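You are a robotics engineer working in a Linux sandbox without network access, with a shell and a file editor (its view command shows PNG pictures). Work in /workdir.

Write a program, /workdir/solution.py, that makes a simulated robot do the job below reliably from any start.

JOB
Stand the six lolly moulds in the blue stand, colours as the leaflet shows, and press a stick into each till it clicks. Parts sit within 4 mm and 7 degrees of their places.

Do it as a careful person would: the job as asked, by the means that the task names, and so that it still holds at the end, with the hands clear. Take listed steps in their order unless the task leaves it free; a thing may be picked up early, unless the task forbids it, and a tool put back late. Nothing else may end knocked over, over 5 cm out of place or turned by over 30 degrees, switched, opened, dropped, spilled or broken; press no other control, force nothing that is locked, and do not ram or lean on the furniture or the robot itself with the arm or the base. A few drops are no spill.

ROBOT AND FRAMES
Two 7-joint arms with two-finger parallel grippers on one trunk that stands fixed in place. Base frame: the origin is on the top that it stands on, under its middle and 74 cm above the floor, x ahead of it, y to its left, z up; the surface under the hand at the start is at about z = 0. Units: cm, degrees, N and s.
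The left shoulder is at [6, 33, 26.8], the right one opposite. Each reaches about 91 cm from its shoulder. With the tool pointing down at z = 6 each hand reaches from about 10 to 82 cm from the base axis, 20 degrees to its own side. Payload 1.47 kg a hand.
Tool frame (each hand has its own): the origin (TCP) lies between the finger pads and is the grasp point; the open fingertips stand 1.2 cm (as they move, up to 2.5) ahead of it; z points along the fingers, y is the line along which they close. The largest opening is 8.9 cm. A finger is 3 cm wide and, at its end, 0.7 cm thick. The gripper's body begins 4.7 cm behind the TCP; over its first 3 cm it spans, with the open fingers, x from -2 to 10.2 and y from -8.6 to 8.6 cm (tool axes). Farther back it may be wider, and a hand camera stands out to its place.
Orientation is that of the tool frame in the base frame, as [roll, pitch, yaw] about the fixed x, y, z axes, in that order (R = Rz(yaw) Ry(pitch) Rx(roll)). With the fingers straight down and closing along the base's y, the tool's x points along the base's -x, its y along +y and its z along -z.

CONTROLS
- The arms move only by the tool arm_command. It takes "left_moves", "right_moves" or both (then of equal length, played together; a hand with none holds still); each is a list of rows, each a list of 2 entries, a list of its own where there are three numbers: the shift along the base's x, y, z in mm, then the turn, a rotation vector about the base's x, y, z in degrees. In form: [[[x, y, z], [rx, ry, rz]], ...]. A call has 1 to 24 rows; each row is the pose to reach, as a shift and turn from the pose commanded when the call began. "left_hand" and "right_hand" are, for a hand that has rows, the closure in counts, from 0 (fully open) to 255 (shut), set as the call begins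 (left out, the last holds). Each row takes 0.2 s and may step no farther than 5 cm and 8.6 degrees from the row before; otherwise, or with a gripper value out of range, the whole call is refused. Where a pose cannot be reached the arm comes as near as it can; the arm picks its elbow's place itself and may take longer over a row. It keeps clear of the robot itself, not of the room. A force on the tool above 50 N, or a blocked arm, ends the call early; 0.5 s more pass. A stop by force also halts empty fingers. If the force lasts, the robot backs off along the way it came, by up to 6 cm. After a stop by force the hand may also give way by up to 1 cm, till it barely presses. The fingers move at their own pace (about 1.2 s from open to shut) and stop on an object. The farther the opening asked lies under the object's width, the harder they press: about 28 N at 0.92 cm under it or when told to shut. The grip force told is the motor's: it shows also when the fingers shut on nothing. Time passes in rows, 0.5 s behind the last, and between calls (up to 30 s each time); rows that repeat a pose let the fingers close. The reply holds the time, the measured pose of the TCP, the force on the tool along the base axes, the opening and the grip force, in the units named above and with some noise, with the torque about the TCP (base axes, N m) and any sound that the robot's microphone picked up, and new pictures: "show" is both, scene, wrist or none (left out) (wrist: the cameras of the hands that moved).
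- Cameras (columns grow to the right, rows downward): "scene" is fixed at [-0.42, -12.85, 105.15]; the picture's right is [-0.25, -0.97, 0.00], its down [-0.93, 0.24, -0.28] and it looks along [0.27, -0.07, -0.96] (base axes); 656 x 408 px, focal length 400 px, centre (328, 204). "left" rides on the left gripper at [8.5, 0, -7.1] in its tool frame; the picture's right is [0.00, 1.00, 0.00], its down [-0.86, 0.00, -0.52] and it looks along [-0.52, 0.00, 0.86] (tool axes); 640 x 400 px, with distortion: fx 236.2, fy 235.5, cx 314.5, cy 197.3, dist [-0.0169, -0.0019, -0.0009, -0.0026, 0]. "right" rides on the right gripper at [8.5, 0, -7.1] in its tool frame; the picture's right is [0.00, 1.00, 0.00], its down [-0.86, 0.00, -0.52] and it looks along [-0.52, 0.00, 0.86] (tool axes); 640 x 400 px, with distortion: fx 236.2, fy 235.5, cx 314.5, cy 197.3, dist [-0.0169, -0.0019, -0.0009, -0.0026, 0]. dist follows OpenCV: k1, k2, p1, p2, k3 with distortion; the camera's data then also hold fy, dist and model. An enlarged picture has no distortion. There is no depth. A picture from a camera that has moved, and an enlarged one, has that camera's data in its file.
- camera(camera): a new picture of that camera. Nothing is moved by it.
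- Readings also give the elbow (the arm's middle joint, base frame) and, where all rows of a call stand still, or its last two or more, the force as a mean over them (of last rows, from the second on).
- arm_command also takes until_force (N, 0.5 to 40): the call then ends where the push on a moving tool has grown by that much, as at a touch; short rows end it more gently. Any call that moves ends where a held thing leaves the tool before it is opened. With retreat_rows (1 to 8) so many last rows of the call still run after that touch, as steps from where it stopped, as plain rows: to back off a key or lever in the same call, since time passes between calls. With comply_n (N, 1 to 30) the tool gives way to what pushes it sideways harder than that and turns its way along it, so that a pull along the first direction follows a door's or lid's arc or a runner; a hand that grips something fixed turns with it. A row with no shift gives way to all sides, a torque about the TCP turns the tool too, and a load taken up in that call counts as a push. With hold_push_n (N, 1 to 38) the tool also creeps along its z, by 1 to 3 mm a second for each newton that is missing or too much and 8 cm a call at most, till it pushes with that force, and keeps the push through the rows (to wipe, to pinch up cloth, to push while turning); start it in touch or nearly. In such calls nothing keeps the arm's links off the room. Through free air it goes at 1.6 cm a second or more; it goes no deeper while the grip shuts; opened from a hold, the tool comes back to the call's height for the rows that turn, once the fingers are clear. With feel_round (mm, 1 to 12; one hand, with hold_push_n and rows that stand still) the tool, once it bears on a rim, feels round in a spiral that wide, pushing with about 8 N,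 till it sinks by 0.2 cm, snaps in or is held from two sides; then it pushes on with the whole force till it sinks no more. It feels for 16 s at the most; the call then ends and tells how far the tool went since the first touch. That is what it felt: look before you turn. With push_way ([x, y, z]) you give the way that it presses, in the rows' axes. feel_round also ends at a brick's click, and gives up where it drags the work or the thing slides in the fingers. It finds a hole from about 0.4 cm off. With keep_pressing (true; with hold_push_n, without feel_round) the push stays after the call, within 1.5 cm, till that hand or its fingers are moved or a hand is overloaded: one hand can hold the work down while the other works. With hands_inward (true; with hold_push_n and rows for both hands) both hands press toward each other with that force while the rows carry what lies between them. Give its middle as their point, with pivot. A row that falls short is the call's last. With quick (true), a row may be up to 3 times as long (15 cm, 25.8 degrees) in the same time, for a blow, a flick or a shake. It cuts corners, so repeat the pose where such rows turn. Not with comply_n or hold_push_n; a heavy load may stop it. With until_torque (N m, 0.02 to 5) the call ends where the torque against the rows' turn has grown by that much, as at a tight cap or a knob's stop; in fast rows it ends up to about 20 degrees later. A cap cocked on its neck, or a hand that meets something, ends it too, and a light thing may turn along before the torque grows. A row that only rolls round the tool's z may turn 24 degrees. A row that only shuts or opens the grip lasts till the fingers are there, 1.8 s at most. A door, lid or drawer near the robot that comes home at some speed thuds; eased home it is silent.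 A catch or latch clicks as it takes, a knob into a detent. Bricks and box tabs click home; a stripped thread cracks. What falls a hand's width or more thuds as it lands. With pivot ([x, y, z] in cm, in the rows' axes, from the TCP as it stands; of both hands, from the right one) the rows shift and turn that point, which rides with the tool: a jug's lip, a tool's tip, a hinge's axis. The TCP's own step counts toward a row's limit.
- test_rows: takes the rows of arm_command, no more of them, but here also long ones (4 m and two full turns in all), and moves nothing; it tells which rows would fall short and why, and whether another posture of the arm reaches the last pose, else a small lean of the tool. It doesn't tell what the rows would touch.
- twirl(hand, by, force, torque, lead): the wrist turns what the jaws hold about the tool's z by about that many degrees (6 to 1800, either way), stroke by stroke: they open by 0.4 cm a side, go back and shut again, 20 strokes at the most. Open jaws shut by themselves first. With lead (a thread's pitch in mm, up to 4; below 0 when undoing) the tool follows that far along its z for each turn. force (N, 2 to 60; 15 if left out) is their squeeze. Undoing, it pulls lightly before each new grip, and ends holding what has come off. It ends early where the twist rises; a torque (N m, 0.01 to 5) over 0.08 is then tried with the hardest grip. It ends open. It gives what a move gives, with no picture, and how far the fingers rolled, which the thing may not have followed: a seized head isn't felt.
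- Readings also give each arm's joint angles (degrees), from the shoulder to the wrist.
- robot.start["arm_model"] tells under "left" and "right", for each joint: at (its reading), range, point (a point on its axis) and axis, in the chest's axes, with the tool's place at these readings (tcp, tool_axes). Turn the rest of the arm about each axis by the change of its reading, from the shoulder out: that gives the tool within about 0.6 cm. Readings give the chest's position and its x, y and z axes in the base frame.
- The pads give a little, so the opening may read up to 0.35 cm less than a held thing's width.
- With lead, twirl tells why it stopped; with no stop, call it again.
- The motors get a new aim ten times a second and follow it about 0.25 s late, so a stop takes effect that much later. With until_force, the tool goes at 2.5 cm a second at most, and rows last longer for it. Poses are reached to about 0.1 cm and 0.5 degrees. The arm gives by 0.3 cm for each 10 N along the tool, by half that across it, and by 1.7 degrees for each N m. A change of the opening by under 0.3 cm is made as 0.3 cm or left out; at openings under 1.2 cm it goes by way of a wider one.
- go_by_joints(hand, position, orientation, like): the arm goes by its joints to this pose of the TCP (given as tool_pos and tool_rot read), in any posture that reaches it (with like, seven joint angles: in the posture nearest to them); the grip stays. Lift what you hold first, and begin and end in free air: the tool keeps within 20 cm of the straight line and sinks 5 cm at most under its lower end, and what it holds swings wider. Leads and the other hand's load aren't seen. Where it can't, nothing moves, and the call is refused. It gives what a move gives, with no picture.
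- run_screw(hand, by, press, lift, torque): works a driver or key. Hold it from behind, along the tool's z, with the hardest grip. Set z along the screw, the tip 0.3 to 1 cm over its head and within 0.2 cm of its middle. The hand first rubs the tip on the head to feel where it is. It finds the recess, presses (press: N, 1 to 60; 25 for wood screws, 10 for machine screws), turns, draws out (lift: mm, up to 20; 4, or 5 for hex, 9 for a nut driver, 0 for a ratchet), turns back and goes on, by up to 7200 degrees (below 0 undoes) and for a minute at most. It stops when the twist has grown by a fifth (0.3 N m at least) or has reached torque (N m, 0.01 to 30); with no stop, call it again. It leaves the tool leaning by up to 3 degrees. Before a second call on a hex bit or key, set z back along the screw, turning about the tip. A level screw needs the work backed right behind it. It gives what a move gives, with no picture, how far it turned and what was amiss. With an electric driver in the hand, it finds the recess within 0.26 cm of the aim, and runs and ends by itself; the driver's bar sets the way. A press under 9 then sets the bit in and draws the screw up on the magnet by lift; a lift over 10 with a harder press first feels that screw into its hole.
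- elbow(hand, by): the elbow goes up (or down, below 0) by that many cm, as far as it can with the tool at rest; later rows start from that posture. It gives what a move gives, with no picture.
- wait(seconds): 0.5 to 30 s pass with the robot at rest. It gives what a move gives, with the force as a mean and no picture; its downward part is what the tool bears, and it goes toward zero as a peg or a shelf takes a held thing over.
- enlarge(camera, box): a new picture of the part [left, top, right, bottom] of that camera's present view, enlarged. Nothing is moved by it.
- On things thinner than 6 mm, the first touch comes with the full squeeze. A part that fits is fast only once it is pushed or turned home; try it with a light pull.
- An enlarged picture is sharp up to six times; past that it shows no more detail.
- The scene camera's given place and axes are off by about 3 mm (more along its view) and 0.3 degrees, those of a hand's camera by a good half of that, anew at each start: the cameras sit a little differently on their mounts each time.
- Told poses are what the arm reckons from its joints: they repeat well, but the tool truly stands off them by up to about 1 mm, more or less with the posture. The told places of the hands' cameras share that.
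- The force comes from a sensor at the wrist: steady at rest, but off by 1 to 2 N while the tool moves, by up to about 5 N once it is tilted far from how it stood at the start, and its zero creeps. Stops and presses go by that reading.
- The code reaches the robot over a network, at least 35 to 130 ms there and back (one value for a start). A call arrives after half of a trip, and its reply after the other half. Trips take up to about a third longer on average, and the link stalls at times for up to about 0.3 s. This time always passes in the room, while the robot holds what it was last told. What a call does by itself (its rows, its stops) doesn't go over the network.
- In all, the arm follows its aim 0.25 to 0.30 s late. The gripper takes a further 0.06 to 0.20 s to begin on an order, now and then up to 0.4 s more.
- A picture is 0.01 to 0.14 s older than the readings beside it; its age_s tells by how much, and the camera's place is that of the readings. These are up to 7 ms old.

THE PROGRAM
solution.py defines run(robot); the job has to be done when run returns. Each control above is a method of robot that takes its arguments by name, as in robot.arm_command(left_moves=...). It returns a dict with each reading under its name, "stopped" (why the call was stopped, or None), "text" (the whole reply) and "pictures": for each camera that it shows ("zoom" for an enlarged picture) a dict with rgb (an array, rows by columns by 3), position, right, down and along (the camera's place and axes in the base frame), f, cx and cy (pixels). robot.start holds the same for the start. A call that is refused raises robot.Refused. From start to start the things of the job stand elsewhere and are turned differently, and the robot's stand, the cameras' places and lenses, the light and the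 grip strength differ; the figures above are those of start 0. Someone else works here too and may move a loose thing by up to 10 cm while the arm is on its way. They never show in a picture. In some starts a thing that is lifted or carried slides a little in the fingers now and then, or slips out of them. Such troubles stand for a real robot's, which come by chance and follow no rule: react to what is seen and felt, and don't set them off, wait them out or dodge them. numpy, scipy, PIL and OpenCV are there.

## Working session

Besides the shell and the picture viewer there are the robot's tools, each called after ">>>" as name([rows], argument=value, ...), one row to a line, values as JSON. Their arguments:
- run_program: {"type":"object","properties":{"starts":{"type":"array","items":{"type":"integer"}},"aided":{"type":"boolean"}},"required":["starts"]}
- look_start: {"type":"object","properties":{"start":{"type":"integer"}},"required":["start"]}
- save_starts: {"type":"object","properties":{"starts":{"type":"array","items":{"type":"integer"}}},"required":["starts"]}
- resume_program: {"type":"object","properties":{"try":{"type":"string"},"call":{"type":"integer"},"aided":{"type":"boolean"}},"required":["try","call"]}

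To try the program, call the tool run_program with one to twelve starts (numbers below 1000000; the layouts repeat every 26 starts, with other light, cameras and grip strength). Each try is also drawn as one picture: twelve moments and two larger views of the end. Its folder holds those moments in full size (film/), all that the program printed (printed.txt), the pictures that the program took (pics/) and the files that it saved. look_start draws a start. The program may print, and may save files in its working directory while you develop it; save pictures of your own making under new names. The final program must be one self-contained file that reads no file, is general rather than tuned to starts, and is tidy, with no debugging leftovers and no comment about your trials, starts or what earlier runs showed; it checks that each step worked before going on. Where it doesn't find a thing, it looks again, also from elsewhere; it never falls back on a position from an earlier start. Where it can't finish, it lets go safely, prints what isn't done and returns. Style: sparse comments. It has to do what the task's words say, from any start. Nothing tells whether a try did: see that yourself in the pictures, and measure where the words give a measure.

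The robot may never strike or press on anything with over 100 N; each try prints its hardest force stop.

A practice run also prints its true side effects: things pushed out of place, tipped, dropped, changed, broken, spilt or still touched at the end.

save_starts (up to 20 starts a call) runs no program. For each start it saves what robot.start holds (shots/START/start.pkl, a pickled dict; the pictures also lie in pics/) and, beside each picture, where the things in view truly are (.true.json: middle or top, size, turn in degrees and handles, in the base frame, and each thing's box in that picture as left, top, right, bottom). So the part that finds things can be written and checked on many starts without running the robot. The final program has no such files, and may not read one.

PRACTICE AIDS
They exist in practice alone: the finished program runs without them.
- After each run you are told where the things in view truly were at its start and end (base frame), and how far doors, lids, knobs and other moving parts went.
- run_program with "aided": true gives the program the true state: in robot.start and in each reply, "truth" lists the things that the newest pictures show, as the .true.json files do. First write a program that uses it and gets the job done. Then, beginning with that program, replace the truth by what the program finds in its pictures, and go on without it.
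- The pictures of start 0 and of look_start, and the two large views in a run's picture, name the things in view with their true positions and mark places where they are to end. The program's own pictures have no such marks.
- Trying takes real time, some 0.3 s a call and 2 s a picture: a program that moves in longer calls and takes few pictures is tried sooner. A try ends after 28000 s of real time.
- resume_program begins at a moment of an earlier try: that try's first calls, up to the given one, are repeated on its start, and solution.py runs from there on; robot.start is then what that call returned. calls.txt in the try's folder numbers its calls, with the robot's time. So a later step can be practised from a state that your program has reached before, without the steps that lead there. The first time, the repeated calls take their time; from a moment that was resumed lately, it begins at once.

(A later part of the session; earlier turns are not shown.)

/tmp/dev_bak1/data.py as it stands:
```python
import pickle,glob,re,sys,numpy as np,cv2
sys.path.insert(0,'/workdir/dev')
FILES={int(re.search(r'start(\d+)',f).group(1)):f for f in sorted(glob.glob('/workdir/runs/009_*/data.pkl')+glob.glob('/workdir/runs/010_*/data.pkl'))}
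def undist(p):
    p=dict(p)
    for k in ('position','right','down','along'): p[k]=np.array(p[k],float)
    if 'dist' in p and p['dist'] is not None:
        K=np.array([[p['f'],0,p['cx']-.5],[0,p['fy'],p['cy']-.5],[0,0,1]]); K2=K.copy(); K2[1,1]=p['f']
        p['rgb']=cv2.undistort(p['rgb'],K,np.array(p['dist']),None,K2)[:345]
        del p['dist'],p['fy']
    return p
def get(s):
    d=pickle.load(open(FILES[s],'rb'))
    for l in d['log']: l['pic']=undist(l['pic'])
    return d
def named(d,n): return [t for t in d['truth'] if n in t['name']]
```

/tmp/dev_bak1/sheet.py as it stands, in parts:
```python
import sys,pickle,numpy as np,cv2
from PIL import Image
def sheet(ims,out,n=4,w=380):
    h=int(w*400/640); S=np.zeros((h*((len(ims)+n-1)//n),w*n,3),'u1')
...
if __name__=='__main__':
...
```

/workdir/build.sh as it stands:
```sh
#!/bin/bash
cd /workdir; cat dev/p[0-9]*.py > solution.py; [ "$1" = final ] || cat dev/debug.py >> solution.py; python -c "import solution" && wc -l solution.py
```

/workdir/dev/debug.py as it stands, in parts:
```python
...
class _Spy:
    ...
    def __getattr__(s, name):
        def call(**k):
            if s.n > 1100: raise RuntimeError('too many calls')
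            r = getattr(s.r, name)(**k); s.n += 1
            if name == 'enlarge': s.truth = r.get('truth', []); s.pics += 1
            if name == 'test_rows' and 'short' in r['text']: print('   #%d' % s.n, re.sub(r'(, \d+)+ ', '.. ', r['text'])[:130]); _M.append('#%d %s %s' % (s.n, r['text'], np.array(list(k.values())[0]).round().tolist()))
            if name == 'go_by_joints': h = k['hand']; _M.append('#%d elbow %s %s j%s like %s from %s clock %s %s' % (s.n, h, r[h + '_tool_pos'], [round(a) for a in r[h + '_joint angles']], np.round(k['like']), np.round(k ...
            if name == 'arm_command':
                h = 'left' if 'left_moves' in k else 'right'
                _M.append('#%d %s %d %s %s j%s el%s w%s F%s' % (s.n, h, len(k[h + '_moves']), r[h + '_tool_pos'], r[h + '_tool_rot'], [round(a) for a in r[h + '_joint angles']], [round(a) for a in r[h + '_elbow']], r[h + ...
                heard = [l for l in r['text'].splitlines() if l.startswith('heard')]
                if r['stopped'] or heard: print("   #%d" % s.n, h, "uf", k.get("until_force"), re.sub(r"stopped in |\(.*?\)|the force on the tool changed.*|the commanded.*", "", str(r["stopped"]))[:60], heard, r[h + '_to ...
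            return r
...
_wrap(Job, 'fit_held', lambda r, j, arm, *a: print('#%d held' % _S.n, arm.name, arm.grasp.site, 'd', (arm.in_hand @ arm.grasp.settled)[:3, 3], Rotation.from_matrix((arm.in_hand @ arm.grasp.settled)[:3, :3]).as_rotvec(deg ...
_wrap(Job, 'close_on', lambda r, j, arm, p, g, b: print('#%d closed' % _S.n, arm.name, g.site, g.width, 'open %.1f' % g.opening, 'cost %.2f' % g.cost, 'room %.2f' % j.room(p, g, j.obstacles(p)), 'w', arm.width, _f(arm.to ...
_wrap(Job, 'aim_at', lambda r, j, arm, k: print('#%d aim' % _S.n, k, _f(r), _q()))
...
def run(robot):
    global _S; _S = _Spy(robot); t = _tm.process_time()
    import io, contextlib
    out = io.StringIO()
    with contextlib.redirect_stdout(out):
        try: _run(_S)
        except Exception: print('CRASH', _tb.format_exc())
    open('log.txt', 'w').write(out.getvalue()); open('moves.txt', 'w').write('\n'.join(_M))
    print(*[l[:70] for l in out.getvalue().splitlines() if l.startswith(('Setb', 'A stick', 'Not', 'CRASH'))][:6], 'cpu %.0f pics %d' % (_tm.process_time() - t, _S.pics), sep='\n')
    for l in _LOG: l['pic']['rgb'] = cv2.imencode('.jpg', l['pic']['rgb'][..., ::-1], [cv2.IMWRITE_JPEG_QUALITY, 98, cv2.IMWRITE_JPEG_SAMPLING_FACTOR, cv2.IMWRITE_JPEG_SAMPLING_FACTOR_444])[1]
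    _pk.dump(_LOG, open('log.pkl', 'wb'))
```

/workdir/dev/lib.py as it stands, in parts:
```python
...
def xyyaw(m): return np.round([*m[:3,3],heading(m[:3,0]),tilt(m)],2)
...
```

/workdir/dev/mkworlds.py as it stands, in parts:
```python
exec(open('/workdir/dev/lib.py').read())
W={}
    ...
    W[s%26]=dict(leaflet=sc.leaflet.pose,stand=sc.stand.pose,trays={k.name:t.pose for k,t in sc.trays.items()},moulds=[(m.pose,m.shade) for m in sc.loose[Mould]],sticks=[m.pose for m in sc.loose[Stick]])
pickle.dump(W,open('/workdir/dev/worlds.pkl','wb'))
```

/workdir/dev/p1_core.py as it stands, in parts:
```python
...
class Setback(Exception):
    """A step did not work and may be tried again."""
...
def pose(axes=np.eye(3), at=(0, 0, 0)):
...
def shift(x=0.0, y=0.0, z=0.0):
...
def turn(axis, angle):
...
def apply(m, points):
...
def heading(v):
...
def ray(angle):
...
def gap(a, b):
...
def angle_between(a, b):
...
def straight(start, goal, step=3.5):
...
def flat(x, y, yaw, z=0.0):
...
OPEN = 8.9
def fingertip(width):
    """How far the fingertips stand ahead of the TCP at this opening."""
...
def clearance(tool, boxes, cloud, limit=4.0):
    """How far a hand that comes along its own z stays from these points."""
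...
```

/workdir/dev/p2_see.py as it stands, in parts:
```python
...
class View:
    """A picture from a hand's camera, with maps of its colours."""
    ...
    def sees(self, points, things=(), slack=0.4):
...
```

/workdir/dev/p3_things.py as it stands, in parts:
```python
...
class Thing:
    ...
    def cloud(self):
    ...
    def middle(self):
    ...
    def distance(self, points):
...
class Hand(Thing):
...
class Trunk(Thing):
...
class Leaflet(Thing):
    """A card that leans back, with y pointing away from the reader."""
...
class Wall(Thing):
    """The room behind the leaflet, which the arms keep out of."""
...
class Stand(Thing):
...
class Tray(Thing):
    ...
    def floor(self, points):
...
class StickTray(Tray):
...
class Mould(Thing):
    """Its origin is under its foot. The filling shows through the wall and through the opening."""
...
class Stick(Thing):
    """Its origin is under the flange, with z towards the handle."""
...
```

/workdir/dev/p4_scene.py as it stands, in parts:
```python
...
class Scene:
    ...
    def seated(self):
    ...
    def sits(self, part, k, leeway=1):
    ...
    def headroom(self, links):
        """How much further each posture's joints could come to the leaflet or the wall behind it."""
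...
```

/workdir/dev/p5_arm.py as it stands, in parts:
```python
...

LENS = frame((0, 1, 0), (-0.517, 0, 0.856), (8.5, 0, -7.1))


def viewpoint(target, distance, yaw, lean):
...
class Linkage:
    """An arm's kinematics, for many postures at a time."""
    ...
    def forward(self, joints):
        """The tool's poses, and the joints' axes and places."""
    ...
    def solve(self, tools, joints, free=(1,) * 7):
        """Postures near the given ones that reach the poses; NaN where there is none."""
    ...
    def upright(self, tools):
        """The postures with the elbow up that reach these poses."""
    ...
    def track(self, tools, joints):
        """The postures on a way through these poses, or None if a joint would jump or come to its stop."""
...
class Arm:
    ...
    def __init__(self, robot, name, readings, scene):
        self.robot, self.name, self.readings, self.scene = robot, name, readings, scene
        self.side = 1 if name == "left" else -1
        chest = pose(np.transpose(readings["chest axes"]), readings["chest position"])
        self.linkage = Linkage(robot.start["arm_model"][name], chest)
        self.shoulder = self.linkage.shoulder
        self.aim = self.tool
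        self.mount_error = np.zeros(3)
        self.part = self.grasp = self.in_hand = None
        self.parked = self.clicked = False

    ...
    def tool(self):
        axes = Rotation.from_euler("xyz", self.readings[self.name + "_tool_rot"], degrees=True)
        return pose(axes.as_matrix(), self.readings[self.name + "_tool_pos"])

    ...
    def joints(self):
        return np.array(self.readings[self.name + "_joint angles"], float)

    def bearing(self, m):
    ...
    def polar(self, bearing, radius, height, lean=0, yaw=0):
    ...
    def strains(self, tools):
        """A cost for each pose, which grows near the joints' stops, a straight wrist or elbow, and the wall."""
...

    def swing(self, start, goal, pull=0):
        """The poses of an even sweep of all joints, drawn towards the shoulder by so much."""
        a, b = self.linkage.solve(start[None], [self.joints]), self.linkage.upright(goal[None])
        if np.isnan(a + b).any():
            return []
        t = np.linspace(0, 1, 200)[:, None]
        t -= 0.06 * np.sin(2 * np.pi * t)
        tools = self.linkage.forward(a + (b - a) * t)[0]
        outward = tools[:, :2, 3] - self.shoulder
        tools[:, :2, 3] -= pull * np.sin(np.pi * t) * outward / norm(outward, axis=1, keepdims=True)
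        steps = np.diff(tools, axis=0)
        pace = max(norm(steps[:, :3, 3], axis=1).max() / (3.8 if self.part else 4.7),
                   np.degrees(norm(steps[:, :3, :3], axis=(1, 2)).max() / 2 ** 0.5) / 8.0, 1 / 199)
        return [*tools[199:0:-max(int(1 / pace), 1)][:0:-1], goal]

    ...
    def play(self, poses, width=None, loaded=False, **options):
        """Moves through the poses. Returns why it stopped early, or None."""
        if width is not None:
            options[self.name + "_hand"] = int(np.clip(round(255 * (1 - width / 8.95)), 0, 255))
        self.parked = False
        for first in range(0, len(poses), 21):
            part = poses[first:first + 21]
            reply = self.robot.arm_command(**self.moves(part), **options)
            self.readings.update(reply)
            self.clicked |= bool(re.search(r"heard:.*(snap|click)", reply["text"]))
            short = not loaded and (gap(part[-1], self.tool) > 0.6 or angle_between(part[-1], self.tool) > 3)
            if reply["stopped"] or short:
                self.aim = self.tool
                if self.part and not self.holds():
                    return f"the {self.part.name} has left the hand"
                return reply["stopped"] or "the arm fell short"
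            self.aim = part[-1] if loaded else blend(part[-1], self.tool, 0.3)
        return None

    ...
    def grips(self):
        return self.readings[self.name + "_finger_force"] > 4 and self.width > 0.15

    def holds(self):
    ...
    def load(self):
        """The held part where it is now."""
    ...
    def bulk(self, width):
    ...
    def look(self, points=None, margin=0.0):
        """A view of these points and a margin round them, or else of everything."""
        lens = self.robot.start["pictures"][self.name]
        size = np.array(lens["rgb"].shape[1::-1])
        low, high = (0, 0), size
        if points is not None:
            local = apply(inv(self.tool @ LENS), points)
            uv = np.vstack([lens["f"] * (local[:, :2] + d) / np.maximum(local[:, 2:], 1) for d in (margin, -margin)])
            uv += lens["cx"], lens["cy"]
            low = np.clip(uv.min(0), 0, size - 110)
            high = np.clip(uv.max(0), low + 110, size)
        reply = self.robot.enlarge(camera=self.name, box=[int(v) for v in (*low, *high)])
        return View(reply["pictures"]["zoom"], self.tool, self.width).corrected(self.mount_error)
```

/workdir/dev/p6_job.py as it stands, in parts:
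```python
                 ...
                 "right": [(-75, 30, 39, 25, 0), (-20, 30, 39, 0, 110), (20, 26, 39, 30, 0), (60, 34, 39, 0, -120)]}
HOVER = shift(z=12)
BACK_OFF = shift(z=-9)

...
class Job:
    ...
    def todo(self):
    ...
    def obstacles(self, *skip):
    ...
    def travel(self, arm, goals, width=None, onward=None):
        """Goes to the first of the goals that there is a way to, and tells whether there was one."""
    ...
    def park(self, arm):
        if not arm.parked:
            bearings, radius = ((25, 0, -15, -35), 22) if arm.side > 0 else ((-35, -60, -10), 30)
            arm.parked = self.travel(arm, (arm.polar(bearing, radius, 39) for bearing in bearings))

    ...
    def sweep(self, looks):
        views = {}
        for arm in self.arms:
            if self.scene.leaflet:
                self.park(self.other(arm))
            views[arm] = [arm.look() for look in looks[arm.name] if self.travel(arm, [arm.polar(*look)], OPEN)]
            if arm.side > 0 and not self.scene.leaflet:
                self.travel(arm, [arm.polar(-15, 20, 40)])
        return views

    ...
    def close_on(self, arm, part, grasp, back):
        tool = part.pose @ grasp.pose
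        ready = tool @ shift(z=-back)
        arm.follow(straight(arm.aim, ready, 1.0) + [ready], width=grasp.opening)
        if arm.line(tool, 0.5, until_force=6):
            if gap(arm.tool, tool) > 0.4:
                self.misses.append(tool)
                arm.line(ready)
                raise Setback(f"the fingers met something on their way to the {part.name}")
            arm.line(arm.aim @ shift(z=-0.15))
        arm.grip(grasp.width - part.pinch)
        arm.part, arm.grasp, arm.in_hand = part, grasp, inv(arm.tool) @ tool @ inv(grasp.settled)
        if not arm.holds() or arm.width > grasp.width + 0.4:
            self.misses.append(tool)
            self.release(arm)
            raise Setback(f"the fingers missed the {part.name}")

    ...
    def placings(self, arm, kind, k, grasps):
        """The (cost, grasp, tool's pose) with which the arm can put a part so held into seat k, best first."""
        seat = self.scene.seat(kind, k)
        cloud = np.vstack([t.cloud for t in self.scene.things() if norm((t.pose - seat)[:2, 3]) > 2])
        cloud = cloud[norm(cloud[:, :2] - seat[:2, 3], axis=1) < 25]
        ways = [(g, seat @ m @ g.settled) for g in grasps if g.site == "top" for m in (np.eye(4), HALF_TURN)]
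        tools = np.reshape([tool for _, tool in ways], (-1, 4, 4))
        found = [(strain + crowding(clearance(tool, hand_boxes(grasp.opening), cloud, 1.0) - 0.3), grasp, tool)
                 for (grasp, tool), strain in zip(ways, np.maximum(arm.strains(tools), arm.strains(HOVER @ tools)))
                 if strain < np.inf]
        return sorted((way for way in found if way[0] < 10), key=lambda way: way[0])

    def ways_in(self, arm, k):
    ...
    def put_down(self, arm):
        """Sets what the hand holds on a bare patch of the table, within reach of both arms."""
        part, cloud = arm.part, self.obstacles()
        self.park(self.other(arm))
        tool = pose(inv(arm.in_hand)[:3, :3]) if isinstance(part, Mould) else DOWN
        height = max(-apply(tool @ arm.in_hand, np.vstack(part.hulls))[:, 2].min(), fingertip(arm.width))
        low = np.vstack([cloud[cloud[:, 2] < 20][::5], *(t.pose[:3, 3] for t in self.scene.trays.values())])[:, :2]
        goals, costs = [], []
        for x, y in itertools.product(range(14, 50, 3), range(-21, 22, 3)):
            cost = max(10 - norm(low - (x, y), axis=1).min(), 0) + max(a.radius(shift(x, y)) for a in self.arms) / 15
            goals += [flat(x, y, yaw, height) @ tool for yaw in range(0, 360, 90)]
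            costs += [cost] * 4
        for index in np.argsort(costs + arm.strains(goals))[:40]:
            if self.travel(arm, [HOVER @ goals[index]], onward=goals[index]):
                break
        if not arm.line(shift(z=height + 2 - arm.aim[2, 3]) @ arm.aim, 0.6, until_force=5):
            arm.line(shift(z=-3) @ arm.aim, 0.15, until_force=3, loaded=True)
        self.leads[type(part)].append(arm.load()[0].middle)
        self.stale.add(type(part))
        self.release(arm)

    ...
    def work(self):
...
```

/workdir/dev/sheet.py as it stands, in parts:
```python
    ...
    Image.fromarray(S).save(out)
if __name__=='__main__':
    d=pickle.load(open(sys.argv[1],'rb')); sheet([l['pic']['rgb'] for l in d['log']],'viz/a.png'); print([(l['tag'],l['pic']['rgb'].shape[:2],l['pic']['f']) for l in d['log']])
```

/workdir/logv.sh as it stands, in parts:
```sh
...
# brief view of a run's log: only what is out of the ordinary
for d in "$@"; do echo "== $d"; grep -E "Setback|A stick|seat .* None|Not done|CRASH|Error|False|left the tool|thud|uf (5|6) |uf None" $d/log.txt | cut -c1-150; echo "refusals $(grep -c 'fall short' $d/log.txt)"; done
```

```bash
cd /workdir && cat > dev/mock.py <<'E'
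"""Planning test without the simulator: true state instead of pictures."""
import os
os.environ['OMP_NUM_THREADS']=os.environ['OPENBLAS_NUM_THREADS']='1'
exec(open('/workdir/dev/lib.py').read())
cv2.setNumThreads(1)
WORLDS=pickle.load(open('/workdir/dev/worlds.pkl','rb'))
class Refused(Exception): pass
class Robot:
    Refused=Refused
    def __init__(s,n,seed=0,wild=0,verbose=False):
        w=WORLDS[n]; s.rng=np.random.default_rng(seed*100+n); s.v=verbose; s.wild=wild
        s.start=pickle.load(open('/workdir/shots/%d/start.pkl'%n,'rb'))
        s.leaflet=Leaflet(w['leaflet']); s.stand=Stand(w['stand'])
        s.trays={Mould:Tray(w['trays']['mould']),Stick:StickTray(w['trays']['stick'])}
        s.parts=[Mould(p) for p,_ in w['moulds']]+[Stick(p) for p in w['sticks']]
        for p,(_,h) in zip(s.parts,w['moulds']): p.shade=h
        s.fixed=[Trunk(np.eye(4)),s.leaflet,Wall(s.leaflet.pose)]
        chest=pose(np.transpose(s.start['chest axes']),s.start['chest position'])
        s.L={h:Linkage(s.start['arm_model'][h],chest) for h in ('left','right')}
        s.j={h:np.array(s.start[h+'_joint angles'],float) for h in s.L}
        s.w={h:8.88 for h in s.L}; s.held={h:None for h in s.L}; s.aim={h:s.tool(h) for h in s.L}
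        s.n=0; s.clock=0; s.notes=[]; s.handovers=0; s.pics=0; s.home=set(); s.shorts=0; s.unw=0; s.drops=0
        if wild:
            for _ in range(100):
                st=Stand(shift(*(s.rng.uniform(5,10)*ray(s.rng.uniform(0,360))))@w['stand']@turn('z',s.rng.uniform(-15,15)))
                if all(t.distance(st.cloud[::7]).min()>1 for t in [*s.fixed,*s.trays.values(),*s.parts]) and not any(t.floor(st.cloud[::7]).max() for t in s.trays.values()): s.stand=st; break
    def tool(s,h): return s.L[h].forward(s.j[h][None])[0][0]
    def note(s,t):
        if not s.notes or s.notes[-1].split(' ',1)[1][:25]!=t[:25]: s.notes.append('#%d %s'%(s.n,t))
        if s.v: print('#%d'%s.n,t)
    def reply(s,stopped=None,text=''):
        s.n+=1
        if s.n>1500: raise RuntimeError('too many')
        r=dict(stopped=stopped,text=text,clock=s.clock)
        for h in s.L:
            m=s.tool(h); r.update({h+'_tool_pos':m[:3,3],h+'_tool_rot':Rotation.from_matrix(m[:3,:3]).as_euler('xyz',degrees=True),h+'_width':s.w[h],h+'_finger_force':28 if s.held[h] or s.w[h]<.05 else 0,h+'_joint angles':s.j[h]})
        return r
    def rows(s,k):
        h='left' if 'left_moves' in k else 'right'; a=s.aim[h]
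        return h,[pose(Rotation.from_rotvec(r,degrees=True).as_matrix()@a[:3,:3],a[:3,3]+np.array(t)/10) for t,r in k[h+'_moves']]
    def test_rows(s,**k): return s.reply(text='ok')
    def enlarge(s,**k):
        s.pics+=1; s.clock+=.3; m=s.tool(k['camera'])@LENS; b=k['box']; z=640/(b[2]-b[0])
        r=s.reply(); r['pictures']={'zoom':dict(rgb=np.zeros((8,8,3)),f=236*z,cx=(314.5-b[0])*z,cy=(197.3-b[1])*z,position=m[:3,3],right=m[:3,0],down=m[:3,1],along=m[:3,2],size=(640,int((b[3]-b[1])*z)))}; return r
    def go_by_joints(s,hand,like,**k):
        s.unw+=1; s.j[hand]=np.array(like); s.aim[hand]=s.tool(hand); s.clock+=3; return s.reply()
    def check(s,h):
        m=s.tool(h); hand=Hand(m,s.w[h]); o='left' if h=='right' else 'right'
        held=s.held[h] and s.held[h][0]
        others=[*s.fixed,s.stand,*s.trays.values(),Hand(s.tool(o),s.w[o])]+[p for p in s.parts if p is not held]
        hc=hand.cloud
        if hc[:,2].min()<-0.1: s.note('table hit')
        for t in others:
            if isinstance(t,(Mould,Stick)) and gap(t.pose,m)>25: continue
            d=t.distance(hc[::2]).min() if not isinstance(t,Wall) else (10-apply(inv(t.pose),hc)[:,1]).min()
            if d<-0.25: s.note('hit %s by %s %.1f'%(type(t).__name__,h,d))
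            if held and not(s.held[o] and s.held[o][0] is held) and gap(held.pose,s.origin)>8 and not any(norm((held.pose-s.stand.pose@q)[:2,3])<1 for q in Stand.seats):
                if t.distance(held.cloud[::9]).min()<-0.1: s.note('held hit %s'%type(t).__name__)
        sc=Scene(); sc.leaflet=s.leaflet
        r=sc.headroom(s.L[h].forward(s.j[h][None])[2][:,2:])[0]
        if r<-1: s.note('wall %s %.1f'%(h,r))
    def drop(s,h):
        p=s.held[h][0]; s.held[h]=None; s.w[h]=0; s.drops+=1; s.settle(p,10)
    def settle(s,p,spread):
        if isinstance(p,Mould): p.pose=flat(*p.pose[:2,3],heading(p.pose[:3,0])); return
        for k in range(300):
            m=turn('x',s.rng.choice([109,86]))@turn('z',0); m=shift(z=-apply(m,np.vstack(Stick.hulls))[:,2].min())@m
            q=Stick(flat(*(p.middle[:2]+s.rng.normal(size=2)*(spread+k/30)),s.rng.uniform(0,360))@m); q.pose[2,3]+=max(t.floor(q.cloud[::9]).max() for t in s.trays.values())
            if all(t.distance(q.cloud[::5]).min()>0 for t in [*s.fixed,s.stand,*s.trays.values()]+[t for t in s.parts if t is not p]) and q.middle[0]>6 and apply(inv(s.leaflet.pose),q.middle)[1]<-10: break
        p.pose=q.pose; s.note('stick lands %s'%xyyaw(p.pose)[:2])
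    def arm_command(s,**k):
        h,P=s.rows(k); o='left' if h=='right' else 'right'; last=s.aim[h]; text=''
        if not 0<len(P)<=24: raise Refused('rows')
        for m in P:
            if gap(m,last)>5 or angle_between(m,last)>8.6: s.note('refused step %.1f %.1f'%(gap(m,last),angle_between(m,last))); raise Refused('step')
            last=m
        s.clock+=.7
        if h+'_hand' in k:
            w=8.95*(1-k[h+'_hand']/255)
            if s.held[h] and w>s.w[h]:
                p=s.held[h][0]; s.held[h]=None
                if s.held[o]: s.handovers+=1
                elif not any(norm((p.pose-s.stand.pose@q)[:2,3])<1 for q in Stand.seats): s.note('put down '+p.name); s.settle(p,1)
            if not s.held[h]:
                for p in s.parts:
                    c=apply(inv(s.tool(h)),p.cloud); c=c[(np.abs(c[:,0])<1.5)&(c[:,2]<fingertip(w))&(c[:,2]>-2)&(np.abs(c[:,1])<s.w[h]/2)]
                    if len(c) and w<s.w[h] and np.ptp(c[:,1])>w:
                        a=next(a for a in JOB.arms if a.name==h); w=CLOSING[0].width; s.held[h]=(p,inv(s.tool(h))@p.pose); s.origin=p.pose.copy(); break
                s.w[h]=min(w,8.88)
        for m in P:
            s.clock+=.2
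            q=s.L[h].solve(m[None],[s.j[h]])[0]
            if np.isnan(q).any() or (q<s.L[h].range[:,0]).any() or (q>s.L[h].range[:,1]).any():
                s.shorts+=1; s.note('short %s %s %s'%(h,xyyaw(m),s.j[h].round())); s.aim[h]=s.tool(h); return s.reply()
            if s.held[h]:
                p,ih=s.held[h]; new=m@ih
                if 'until_force' in k:
                    seat=[s.stand.pose@x@p.seat for x in Stand.seats if norm((new-s.stand.pose@x)[:2,3])<1]
                    if seat:
                        low=seat[0][2,3]+(0.3 if isinstance(p,Stick) and k['until_force']<10 else 0)
                        if new[2,3]<low:
                            if isinstance(p,Stick) and k['until_force']>10: text='heard: a snap'
                            m=shift(z=low-new[2,3])@m; s.j[h]=s.L[h].solve(m[None],[s.j[h]])[0]; p.pose=m@ih; s.aim[h]=m; return s.reply('touch',text)
                    elif apply(new,np.vstack(p.hulls))[:,2].min()<0: s.aim[h]=s.tool(h); return s.reply('touch')
                p.pose=new
            s.j[h]=q; s.aim[h]=m
            if len(P)<6 or s.rng.random()<.5: s.check(h)
            if s.wild and s.held[h] and not s.held[o] and isinstance(p,Stick) and s.drops<3 and 'until_force' not in k and s.rng.random()<.004:
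                s.drop(h); return s.reply('left the tool')
        return s.reply()
_vi=View.__init__
def _v(s,p,t,w): _vi(s,p,t,w); s.size=np.array(p['size'])
View.__init__=_v
def seen(t,views,n=1): return sum(v.sees(t.middle[None])[0] for v in views)>=n
def find_fixtures(s,views):
    s.leaflet=Leaflet(R.leaflet.pose); s.fixed=s.fixed[:1]+[s.leaflet,Wall(s.leaflet.pose)]; s.stand=Stand(R.stand.pose); return True
Scene.find_fixtures=find_fixtures
def follow_stand(s,views,cover=()): s.stand=Stand(R.stand.pose); return True
Scene.follow_stand=follow_stand
def follow_tray(s,kind,views,middle): s.trays[kind]=copy.copy(R.trays[kind])
Scene.follow_tray=follow_tray
def free(s,kind): return [p for p in R.parts if type(p) is kind and not any(gap(p.pose,q.pose)<1 for q in s.seated())]
Scene.spots=lambda s,kind,views:[p.middle for p in free(s,kind) if seen(p,views,2)]
def find_parts(s,kind,views,area):
    ins=lambda p:area[0]<p.pose[0,3]<area[1] and area[2]<p.pose[1,3]<area[3]
    s.loose[kind]=[p for p in s.loose[kind] if not ins(p)]+[copy.copy(p) for p in free(s,kind) if ins(p) and seen(p,views,min(2,len(views)))]
Scene.find_parts=find_parts
def follow_part(s,part,view):
    if not seen(part,[view]): R.note('part not in view')
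    return any(gap(p.pose,part.pose)<.3 for p in R.parts)
Scene.follow_part=follow_part
def seen_in_seat(s,kind,k,view,cover=()):
    p=[copy.copy(p) for p in R.parts if type(p) is kind and s.sits(p,k)]
    if p and not seen(p[0],[view]): R.note('seat not in view')
    return p[0] if p else None
Scene.seen_in_seat=seen_in_seat
def fit_held(s,arm,view,cover=()):
    if not arm.holds(): raise Setback('left the hand')
    arm.in_hand=R.held[arm.name][1]; arm.load()
Job.fit_held=fit_held
mount_error=lambda v:np.zeros(3)
def read_leaflet(s):
    arm=s.arms[1]
    if not any(s.travel(arm,[arm.polar(arm.bearing(s.scene.leaflet.pose)+a,r,38,50,-a)],OPEN) for a,r in ((0, 32), (15, 28), (-15, 28), (0, 22))): raise Setback('leaflet')
    s.flavours={k:(1,2,0)[k%3] for k in range(6)}; s.steps[:6]=[(Mould,c+r) for c in range(3) for r in (0,3)]
Job.read_leaflet=read_leaflet
_co=Job.close_on; CLOSING=[None]
def close_on(s,arm,part,grasp,back):
    CLOSING[0]=grasp; _co(s,arm,part,grasp,back)
    if R.held[arm.name]: R.held[arm.name]=(R.held[arm.name][0],inv(grasp.settled)); R.held[arm.name][0].pose=arm.tool@inv(grasp.settled)
    if R.v: print('#%d closed'%R.n,arm.name,part.name,grasp.site,xyyaw(arm.tool),arm.joints.round())
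Job.close_on=close_on
def attempt(s,action,*d):
    try: action(*d)
    except s.troubles as t: R.note('Setback %s'%t); return False
    return True
Job.attempt=attempt
def go(n,seed=0,wild=0,verbose=False):
    global R,JOB
    R=Robot(n,seed,wild,verbose); st=dict(R.start); st.update(R.reply()); R.start=st; t0=time.process_time()
    JOB=Job(R); JOB.work()
    print(n,seed,'TODO' if JOB.todo() else 'ok',[(k.name,i) for k,i in JOB.todo()],'calls',R.n,'clock %.0f'%R.clock,'ho',R.handovers,'unw',R.unw,'cpu %.0f'%(time.process_time()-t0),*['\n     '+x for x in R.notes[:14]],flush=True)
if __name__=='__main__':
    for n in eval(sys.argv[1]): go(n,int(sys.argv[2]),int(sys.argv[2])>0,len(sys.argv)>3)
E
time python3 dev/mock.py "[4]" 0 v
```

```text
#62 closed right mould top [ 36.65   4.05   7.91 -15.85 179.92] [-69. -31. 116. 123.  39.  49.  39.]
#80 closed right mould top [ 16.7    6.8    7.37  47.5  179.85] [ 70.   5.   5. 140.  -1.  35.  28.]
#96 closed right mould top [ 38.97  -4.34   7.86  88.75 179.85] [ 66.   9. -25. 135.   6.  38. -52.]
#117 closed left mould top [ 18.28  -0.68   7.24 -99.48 179.8 ] [ 73.  -4.  -3. 151.  -1.  33. -29.]
#137 closed right mould top [ 38.93  10.34   7.89 -24.89 179.99] [ 22.  29.  34. 109. -21.  48.  92.]
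#157 closed left mould top [  27.18   -0.08    7.79 -131.33  179.65] [ 83.   1. -25. 144.   0.  35. -74.]
#177 closed right stick top [ 36.07 -59.1   10.18 -91.38 178.07] [-46.  -1.   6. 141.  -2.  42.  52.]
#195 closed right stick top [ 26.29 -51.45  10.24 -91.49 177.92] [ -0. -34. -46. 162. -32.  50.  73.]
#214 closed right stick blade [ 38.15 -37.94   5.31 -83.04 176.18] [ 13.  -6. -23. 156.   1.  32.  72.]
#224 closed left stick top [ 39.62  10.43  14.7    1.95 127.66] [ 93. -38. -78. 154.  35.  25. -15.]
#251 closed right stick flange [ 33.75 -47.88   3.76 -90.65 169.18] [-29.  -2.  -3. 156.  18.  33.  43.]
#261 closed left stick top [ 39.16  15.85  13.4    0.   117.62] [ 24.   7. -28. 141.  64.  78. -34.]
#285 closed right stick handle [ 22.38 -47.24   4.37  -2.07 166.56] [-23. -17. -20. 167.  -9.  43. -32.]
#295 closed left stick blade [ 29.23   9.44  13.83 -10.05 129.29] [ 57. -19. -39. 159.  53.  51. -26.]
#309 closed right stick top [ 32.63   3.65  14.57  63.98 124.37] [  31.    1.    5.  143.   82.   52. -108.]
#331 closed right stick flange [  28.71  -55.99    3.74 -101.26  174.75] [-77.  -6.  34. 163.   0.  18.  58.]
#341 closed left stick top [ 39.    15.96  13.89  -0.   127.5 ] [  0.  -7.   1. 151.  67.  60. -47.]
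4 0 ok [] calls 360 clock 640 ho 5 unw 14 cpu 25
real	0m25.925s
user	0m25.294s
sys	0m0.547s
```

```bash
cd /workdir && (python3 dev/mock.py "[0,2,14,13,1,3,5,6,7,8,9]" 0 > /tmp/m0.txt 2>&1 & python3 dev/mock.py "[10,11,12,16,17,18,19,21,22,23,25]" 0 > /tmp/m1.txt 2>&1; wait); cat /tmp/m0.txt /tmp/m1.txt
```

```text
0 0 ok [] calls 350 clock 629 ho 4 unw 19 cpu 24
2 0 ok [] calls 335 clock 549 ho 3 unw 6 cpu 23
14 0 ok [] calls 340 clock 586 ho 3 unw 6 cpu 21 
     #146 Setback there is no way to put the mould in 
     #151 put down mould
13 0 ok [] calls 320 clock 547 ho 2 unw 7 cpu 19 
     #219 short left [ 29.95 -35.39  18.56 -86.28 178.47] [ 64.  56.  16.  41. -12.  79. -12.] 
     #220 Setback the arm fell short
1 0 ok [] calls 434 clock 779 ho 7 unw 17 cpu 30 
     #252 Setback there is no way to put the stick in 
     #257 put down stick 
     #257 stick lands [15.16 -8.54]
3 0 ok [] calls 360 clock 639 ho 6 unw 11 cpu 25
5 0 ok [] calls 373 clock 656 ho 7 unw 9 cpu 27
6 0 ok [] calls 427 clock 767 ho 8 unw 21 cpu 30 
     #362 Setback there is no way to put the stick in 
     #367 put down stick 
     #367 stick lands [ 13.54 -11.91]
7 0 ok [] calls 418 clock 748 ho 7 unw 16 cpu 30 
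     #355 Setback there is no way to put the stick in 
     #360 put down stick 
     #360 stick lands [ 13.81 -11.78]
8 0 ok [] calls 421 clock 753 ho 6 unw 9 cpu 28 
     #223 Setback there is no way to put the stick in 
     #228 put down stick 
     #228 stick lands [35.47 21.52]
9 0 ok [] calls 337 clock 575 ho 5 unw 7 cpu 23
10 0 ok [] calls 383 clock 670 ho 4 unw 15 cpu 25 
     #259 Setback there is no way to put the stick in 
     #264 put down stick 
     #264 stick lands [ 14.34 -13.06]
11 0 ok [] calls 347 clock 613 ho 5 unw 8 cpu 24
12 0 ok [] calls 339 clock 607 ho 4 unw 9 cpu 22
16 0 ok [] calls 318 clock 553 ho 3 unw 9 cpu 20
17 0 ok [] calls 332 clock 581 ho 4 unw 8 cpu 23
18 0 ok [] calls 321 clock 575 ho 3 unw 5 cpu 20
19 0 ok [] calls 470 clock 852 ho 9 unw 12 cpu 35 
     #343 Setback there is no way to put the stick in 
     #348 put down stick 
     #348 stick lands [ 13.78 -11.42] 
     #406 Setback there is no way to put the stick in 
     #412 put down stick 
     #412 stick lands [ 12.3  -10.33]
21 0 ok [] calls 326 clock 564 ho 4 unw 7 cpu 21
22 0 ok [] calls 395 clock 703 ho 8 unw 13 cpu 29
23 0 ok [] calls 362 clock 644 ho 6 unw 8 cpu 25
25 0 ok [] calls 523 clock 933 ho 10 unw 22 cpu 38 
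     #331 Setback there is no way to put the stick in 
     #336 put down stick 
     #336 stick lands [ 15.06 -10.18] 
     #410 Setback there is no way to put the stick in 
     #415 put down stick 
     #415 stick lands [ 15.57 -12.66] 
     #491 hit StickTray by right -0.3
```

```bash
cd /workdir && cat > /tmp/d1.py <<'E'
import sys
src=open('/workdir/dev/mock.py').read().split("if __name__")[0]; exec(src)
_aim=Job.aim_at
def aim(s,arm,k):
    try: return _aim(s,arm,k)
    except Setback:
        print('FAIL',arm.name,k,'joints',arm.joints.round(),xyyaw(arm.tool),'in_hand',Rotation.from_matrix(arm.in_hand[:3,:3]).as_rotvec(degrees=True).round())
        other=s.other(arm); print(' other',other.parked,xyyaw(other.tool))
        for c,g,tool in s.ways_in(arm,k):
            goal=HOVER@tool
            print(' way',round(c,2),xyyaw(tool),arm.linkage.upright(goal[None]).round(),arm.linkage.upright(tool[None]).round())
            cloud=s.obstacles(); print('  room',clearance(goal,arm.bulk(0),cloud))
            for h in (0,27,40):
                a, b = (shift(z=max(h - m[2, 3], 0)) @ m for m in (arm.aim, goal))
                sw=arm.swing(a,b,0); path=straight(arm.aim,a)+sw+straight(b,goal)
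                tr=arm.linkage.track(path,arm.joints); tr2=arm.linkage.track(path+straight(goal,tool,2.5),arm.joints)
                print('  h',h,len(sw),'minroom',min([clearance(m,arm.bulk(0),cloud) for m in path]).__round__(2),None if tr is None else (tr[-1].round(),arm.headroom(tr).min().round(1)),None if tr2 is None else (tr2[-1].round(),arm.headroom(tr2).min().round(1)))
        raise SystemExit
Job.aim_at=aim
go(int(sys.argv[1]))
E
(python3 /tmp/d1.py 1; python3 /tmp/d1.py 14; python3 /tmp/d1.py 6) > /tmp/m0.txt 2>&1 & (python3 /tmp/d1.py 8;  python3 /tmp/d1.py 10;  python3 /tmp/d1.py 19) > /tmp/m1.txt 2>&1; wait; cat /tmp/m0.txt /tmp/m1.txt
```

```text
FAIL left 2 joints [  21.   -1.    0.  152.   87.   64. -124.] [ 32.32   2.67  13.8  -53.09 114.44] in_hand [115. 115.  22.]
 other True [ 30.59 -50.19  39.   -35.   180.  ]
 way 0.2 [ 30.54 -36.42  13.14 -61.73 158.03] [[72. 39.  0. 66. -5. 54. 12.]] [[71. 44.  0. 77. -6. 37. 14.]]
  room 3.588305950164795
  h 0 17 minroom 0.06 (array([74., 39., -5., 66., -1., 54., 10.]), np.float64(15.2)) (array([75., 44., -5., 77., -1., 37., 11.]), np.float64(15.2))
  h 27 17 minroom 3.35 (array([ 66.,  39.,   9.,  66., -12.,  54.,  15.]), np.float64(18.0)) (array([ 66.,  44.,   8.,  77., -14.,  38.,  18.]), np.float64(18.0))
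  h 40 0 minroom 3.59 None None
FAIL left 5 joints [ 91.  -9.  -4. 133. -15.  57. 103.] [ 12.35  -7.18  19.18   7.6  168.2 ] in_hand [  0. 168.  -0.]
 other True [ 30.59 -50.21  39.   -35.01 180.  ]
 way 0.2 [ 22.16 -36.02   7.85 -85.63 167.99] [[ 76.  42.   0.  66.   2.  61. -10.]] [[ 76.  48.   0.  74.   3.  46. -11.]]
  room 2.7556920051574707
  h 0 17 minroom -1.15 (array([74., 42.,  3., 66., -0., 61., -9.]), np.float64(26.6)) (array([74., 48.,  3., 74., -0., 46., -9.]), np.float64(20.6))
  h 27 17 minroom -0.98 (array([ 76.,  42.,   1.,  66.,   2.,  61., -10.]), np.float64(26.6)) (array([ 76.,  48.,   1.,  74.,   2.,  46., -11.]), np.float64(20.6))
  h 40 0 minroom 1.71 None None
FAIL left 5 joints [ 17.   1.  11. 144.  86.  44. -38.] [ 39.23   1.77  13.12   3.54 128.06] in_hand [ -0. 158.  -0.]
 other True [ 30.57 -50.21  39.   -35.   180.  ]
 way 0.2 [ 33.15 -36.64  12.46 -91.1  158.05] [[ 66.  44.   0.  58.  11.  59. -29.]] [[ 67.  48.   0.  70.  13.  42. -33.]]
  room 4.0
  h 0 19 minroom -0.12 (array([ 60.,  44.,  10.,  58.,   2.,  58., -25.]), np.float64(12.3)) (array([ 60.,  49.,  10.,  70.,   2.,  42., -27.]), np.float64(12.3))
  h 27 19 minroom 4.0 (array([ 56.,  45.,  19.,  58.,  -5.,  58., -22.]), np.float64(13.6)) (array([ 55.,  50.,  18.,  70.,  -6.,  42., -23.]), np.float64(13.6))
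  h 40 0 minroom 4.0 None None
FAIL left 2 joints [ 16. -19.   0. 162.  75.  51. -36.] [ 33.15  10.43  14.62   3.54 128.06] in_hand [  0. 158.   0.]
 other True [ 30.58 -50.2   39.   -35.   180.  ]
 way 0.2 [ 33.12 -36.14  12.56 -94.26 158.08] [[ 66.  43.   0.  59.  12.  59. -33.]] [[ 66.  48.   0.  71.  15.  43. -37.]]
  room 4.0
  h 0 20 minroom 1.01 (array([ 58.,  44.,  13.,  59.,   1.,  58., -28.]), np.float64(6.7)) (array([ 58.,  48.,  13.,  71.,   1.,  42., -30.]), np.float64(6.7))
  h 27 20 minroom 4.0 (array([ 55.,  44.,  20.,  59.,  -4.,  59., -26.]), np.float64(10.0)) (array([ 54.,  49.,  19.,  71.,  -5.,  42., -27.]), np.float64(10.0))
  h 40 0 minroom 4.0 None None
FAIL left 4 joints [ 16.  -5.   0. 150.  77.  51. -45.] [ 39.     8.89  13.38  -0.   127.51] in_hand [  0. 180.  -0.]
 other True [ 30.57 -50.2   39.   -35.   180.  ]
 way 0.47 [ 34.91 -28.27  11.96 -88.23 179.95] [[ 65.  50.   0.  42.  -0.  88. -23.]] [[ 65.  49.   0.  63.  -0.  68. -23.]]
  room 3.596071243286133
  h 0 20 minroom 0.14 (array([ 62.,  50.,   6.,  42.,  -5.,  89., -22.]), np.float64(10.8)) (array([ 61.,  49.,   6.,  63.,  -5.,  68., -21.]), np.float64(10.8))
  h 27 0 minroom 3.6 None None
  h 40 0 minroom 3.6 None None
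 way 1.73 [ 34.91 -28.27  11.96  91.77 179.96] [[ 65.  50.   0.  42.  -0.  89. 157.]] [[ 65.  49.   0.  63.  -0.  68. 157.]]
  room 3.5944645404815674
  h 0 25 minroom 0.12 (array([ 68.,  50.,  -9.,  42.,   7.,  89., 154.]), np.float64(10.7)) (array([ 70.,  49.,  -9.,  63.,   7.,  68., 153.]), np.float64(10.7))
  h 27 0 minroom 3.59 None None
  h 40 0 minroom 3.59 None None
FAIL left 5 joints [ 55.   1. -27. 145.  86.  44. -38.] [ 39.23   2.05  12.91   3.54 128.06] in_hand [ -0. 158.  -0.]
 other True [ 30.61 -50.2   39.   -35.   180.  ]
 way 0.2 [ 36.92 -36.06  12.4  -77.58 157.97] [[ 65.  45.   0.  56.   6.  57. -15.]] [[ 65.  50.   0.  68.   8.  41. -18.]]
  room 4.0
  h 0 19 minroom -0.92 (array([ 76.,  47., -22.,  56.,  25.,  60., -23.]), np.float64(11.1)) (array([ 77.,  51., -20.,  67.,  29.,  44., -28.]), np.float64(11.1))
  h 27 17 minroom 4.0 (array([ 70.,  46., -11.,  56.,  15.,  58., -19.]), np.float64(12.2)) (array([ 71.,  50.,  -9.,  68.,  17.,  42., -22.]), np.float64(12.2))
  h 40 0 minroom 4.0 None None
```

```bash
cd /workdir && python3 - <<'E'
import re
p='dev/p6_job.py'; s=open(p).read()
s=s.replace("else ((-35, -60, -10), 30)","else ((-60, -35, -80, -10), 30)")
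s=s.replace("""            for arm in self.arms:
                for grasp, cost in zip(grasps, costs + arm.strains(tools) + 0.3 * arm.parked):
""","""            for arm in self.arms:
                for grasp, cost in zip(grasps, costs + arm.strains_up(tools) + 0.3 * arm.parked):
""")
s=s.replace("zip(ways, np.maximum(arm.strains(tools), arm.strains(HOVER @ tools)))\n                 if strain < np.inf]","zip(ways, arm.strains_up(tools)) if strain < np.inf]")
s=s.replace("HOVER = shift(z=12)\n","")
s=s.replace("np.argsort(costs + arm.strains(goals))","np.argsort(costs + arm.strains_up(goals))")
open(p,'w').write(s)
p='dev/p5_arm.py'; s=open(p).read()
s=s.replace("(8.5, 0, -7.1))\n","(8.5, 0, -7.1))\nHOVER = shift(z=12)\n")
s=s.replace("""    def swing(self""","""    def strains_up(self, tools):
        \"\"\"The same for a way up from each pose.\"\"\"
        return np.maximum(self.strains(tools), self.strains(HOVER @ tools))

    def swing(self""")
open(p,'w').write(s)
E
./build.sh && (python3 dev/mock.py "[1,14,6,13]" 0 > /tmp/m0.txt 2>&1 & python3 dev/mock.py "[8,10,19,25]" 0 > /tmp/m1.txt 2>&1; wait); cat /tmp/m0.txt /tmp/m1.txt
```

```text
1711 solution.py
1 0 ok [] calls 376 clock 681 ho 6 unw 14 cpu 28
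14 0 ok [] calls 339 clock 586 ho 3 unw 6 cpu 23 
     #145 Setback there is no way to put the mould in 
     #150 put down mould
6 0 ok [] calls 378 clock 680 ho 7 unw 17 cpu 27
13 0 TODO [('mould', 4), ('mould', 2), ('mould', 5), ('stick', 0), ('stick', 1), ('stick', 2), ('stick', 3), ('stick', 4), ('stick', 5)] calls 319 clock 580 ho 0 unw 5 cpu 35 
     #122 Setback there is no way to put the mould in 
     #125 put down mould 
     #149 Setback there is no way to put the mould in 
     #152 put down mould 
     #176 Setback there is no way to put the mould in 
     #179 put down mould 
     #203 Setback there is no way to put the mould in 
     #206 put down mould 
     #230 Setback there is no way to put the mould in 
     #233 put down mould 
     #257 Setback there is no way to put the mould in 
     #260 put down mould 
     #284 Setback there is no way to put the mould in 
     #287 put down mould
8 0 ok [] calls 346 clock 620 ho 4 unw 8 cpu 24
10 0 ok [] calls 399 clock 705 ho 5 unw 15 cpu 26 
     #260 Setback there is no way to put the stick in 
     #265 put down stick 
     #265 stick lands [ 13.82 -12.16]
19 0 ok [] calls 358 clock 645 ho 6 unw 8 cpu 26
25 0 ok [] calls 457 clock 819 ho 9 unw 16 cpu 35 
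     #330 Setback there is no way to put the stick in 
     #335 put down stick 
     #335 stick lands [ 12.15 -10.59]
```

>>> run_program(starts=[0,2], aided=true)

```text
start 0: the program ran to its end; ended at 533 s after 344 calls; force stops 0; side effects: none; picture: runs/017_start0/film.png
truly, at the start (base frame, cm): lolly stand middle [27.8, -29.0, 1.8], turned -90.0 degrees; carrot lolly mould middle [32.2, -3.3, 4.5], turned -91.0 degrees; mango lolly mould middle [32.0, -10.8, 4.5], turned -91.0 degrees; berry lolly mould middle [32.3, 4.2, 4.5], turned -91.0 degrees; carrot lolly mould middle [11.7, 3.8, 4.0], turned 87.0 degrees; mango lolly mould middle [10.2, -5.4, 4.0], turned -54.0 degrees; berry lolly mould middle [21.0, 6.2, 4.5], turned -42.0 degrees; lolly stick middle [29.5, -47.9, 2.6], turned -100.0 degrees; lolly stick middle [25.9, -54.6, 2.6], turned 168.0 degrees; lolly stick middle [28.0, -64.9, 6.0], turned -102.0 degrees; lolly stick middle [11.1, -51.1, 2.1], turned -93.0 degrees; lolly stick middle [19.7, -55.6, 6.0], turned -102.0 degrees; lolly stick middle [18.2, -62.9, 6.0], turned -102.0 degrees; white mould tray middle [27.2, -3.2, 0.7], turned -91.0 degrees; smoothie lollies leaflet middle [50.3, -26.3, 13.3], turned -90.0 degrees; white stick tray middle [24.6, -56.6, 3.1], turned -102.0 degrees
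truly, at the end (base frame, cm): lolly stand middle [27.8, -28.9, 1.8], turned -90.0 degrees; carrot lolly mould middle [31.3, -21.7, 4.8], turned -90.0 degrees; mango lolly mould middle [31.4, -28.8, 4.8], turned -90.0 degrees; berry lolly mould middle [32.3, 4.2, 4.5], turned -91.0 degrees; carrot lolly mould middle [24.2, -21.7, 4.8], turned 90.0 degrees; mango lolly mould middle [35.1, 21.0, 4.0], turned 0.0 degrees; berry lolly mould middle [21.0, 6.2, 4.5], turned -42.0 degrees; lolly stick middle [29.5, -47.9, 2.6], turned -100.0 degrees; lolly stick middle [25.9, -54.6, 2.6], turned 168.0 degrees; lolly stick middle [28.0, -64.9, 6.0], turned -102.0 degrees; lolly stick middle [11.1, -51.1, 2.1], turned -93.0 degrees; lolly stick middle [19.7, -55.6, 6.0], turned -102.0 degrees; lolly stick middle [18.2, -62.9, 6.0], turned -102.0 degrees; white stick tray middle [24.6, -56.6, 3.1], turned -102.0 degrees
Setback: there is no way to put the mould in.
Setback: there is no way to put the mould in.
Setback: there is no way to put the mould in.
Setback: there is no way to put the mould in.
Setback: there is no way to put the mould in.
Setback: there is no way to put the mould in.
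cpu 53 pics 52

start 2: the program ran to its end; ended at 619 s after 335 calls; force stops 0; side effects: none; picture: runs/017_start2/film.png
truly, at the start (base frame, cm): lolly stand middle [40.6, -20.5, 1.8], turned -144.0 degrees; carrot lolly mould middle [27.7, 2.8, 4.5], turned 139.0 degrees; mango lolly mould middle [22.1, -16.2, 4.0], turned 130.0 degrees; berry lolly mould middle [19.8, 14.7, 4.5], turned -65.0 degrees; carrot lolly mould middle [15.6, 8.6, 4.5], turned -49.0 degrees; mango lolly mould middle [9.8, 2.5, 4.5], turned 66.0 degrees; berry lolly mould middle [21.3, 0.7, 4.5], turned 77.0 degrees; lolly stick middle [56.4, -27.0, 6.0], turned -45.0 degrees; lolly stick middle [57.7, -35.5, 2.6], turned -164.0 degrees; lolly stick middle [67.0, -37.6, 6.0], turned -45.0 degrees; lolly stick middle [41.6, -38.3, 2.1], turned -85.0 degrees; lolly stick middle [52.8, -41.3, 2.5], turned -106.0 degrees; lolly stick middle [60.0, -44.7, 6.0], turned -45.0 degrees; smoothie lollies leaflet middle [60.2, -0.9, 13.3], turned -42.0 degrees; white stick tray middle [58.2, -35.9, 3.1], turned -45.0 degrees; white mould tray middle [19.5, 4.5, 0.7], turned -45.0 degrees
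truly, at the end (base frame, cm): lolly stand middle [40.7, -20.5, 1.8], turned -144.0 degrees; carrot lolly mould middle [37.0, -27.5, 4.8], turned 36.0 degrees; mango lolly mould middle [38.5, -17.6, 4.8], turned -144.0 degrees; berry lolly mould middle [48.6, -19.1, 4.8], turned 35.0 degrees; carrot lolly mould middle [32.8, -21.7, 4.8], turned -144.0 degrees; mango lolly mould middle [42.8, -23.4, 4.8], turned 36.0 degrees; berry lolly mould middle [44.5, -13.3, 4.8], turned 35.0 degrees; lolly stick middle [44.5, -13.3, 7.9], turned 35.0 degrees; lolly stick middle [42.8, -23.4, 7.9], turned -144.0 degrees; lolly stick middle [38.5, -17.6, 8.0], turned 34.0 degrees; lolly stick middle [37.0, -27.5, 7.9], turned -145.0 degrees; lolly stick middle [48.6, -19.1, 7.9], turned -145.0 degrees; lolly stick middle [32.8, -21.7, 7.9], turned 35.0 degrees
A stick went home under the full push, but no click was heard.
cpu 41 pics 54
```

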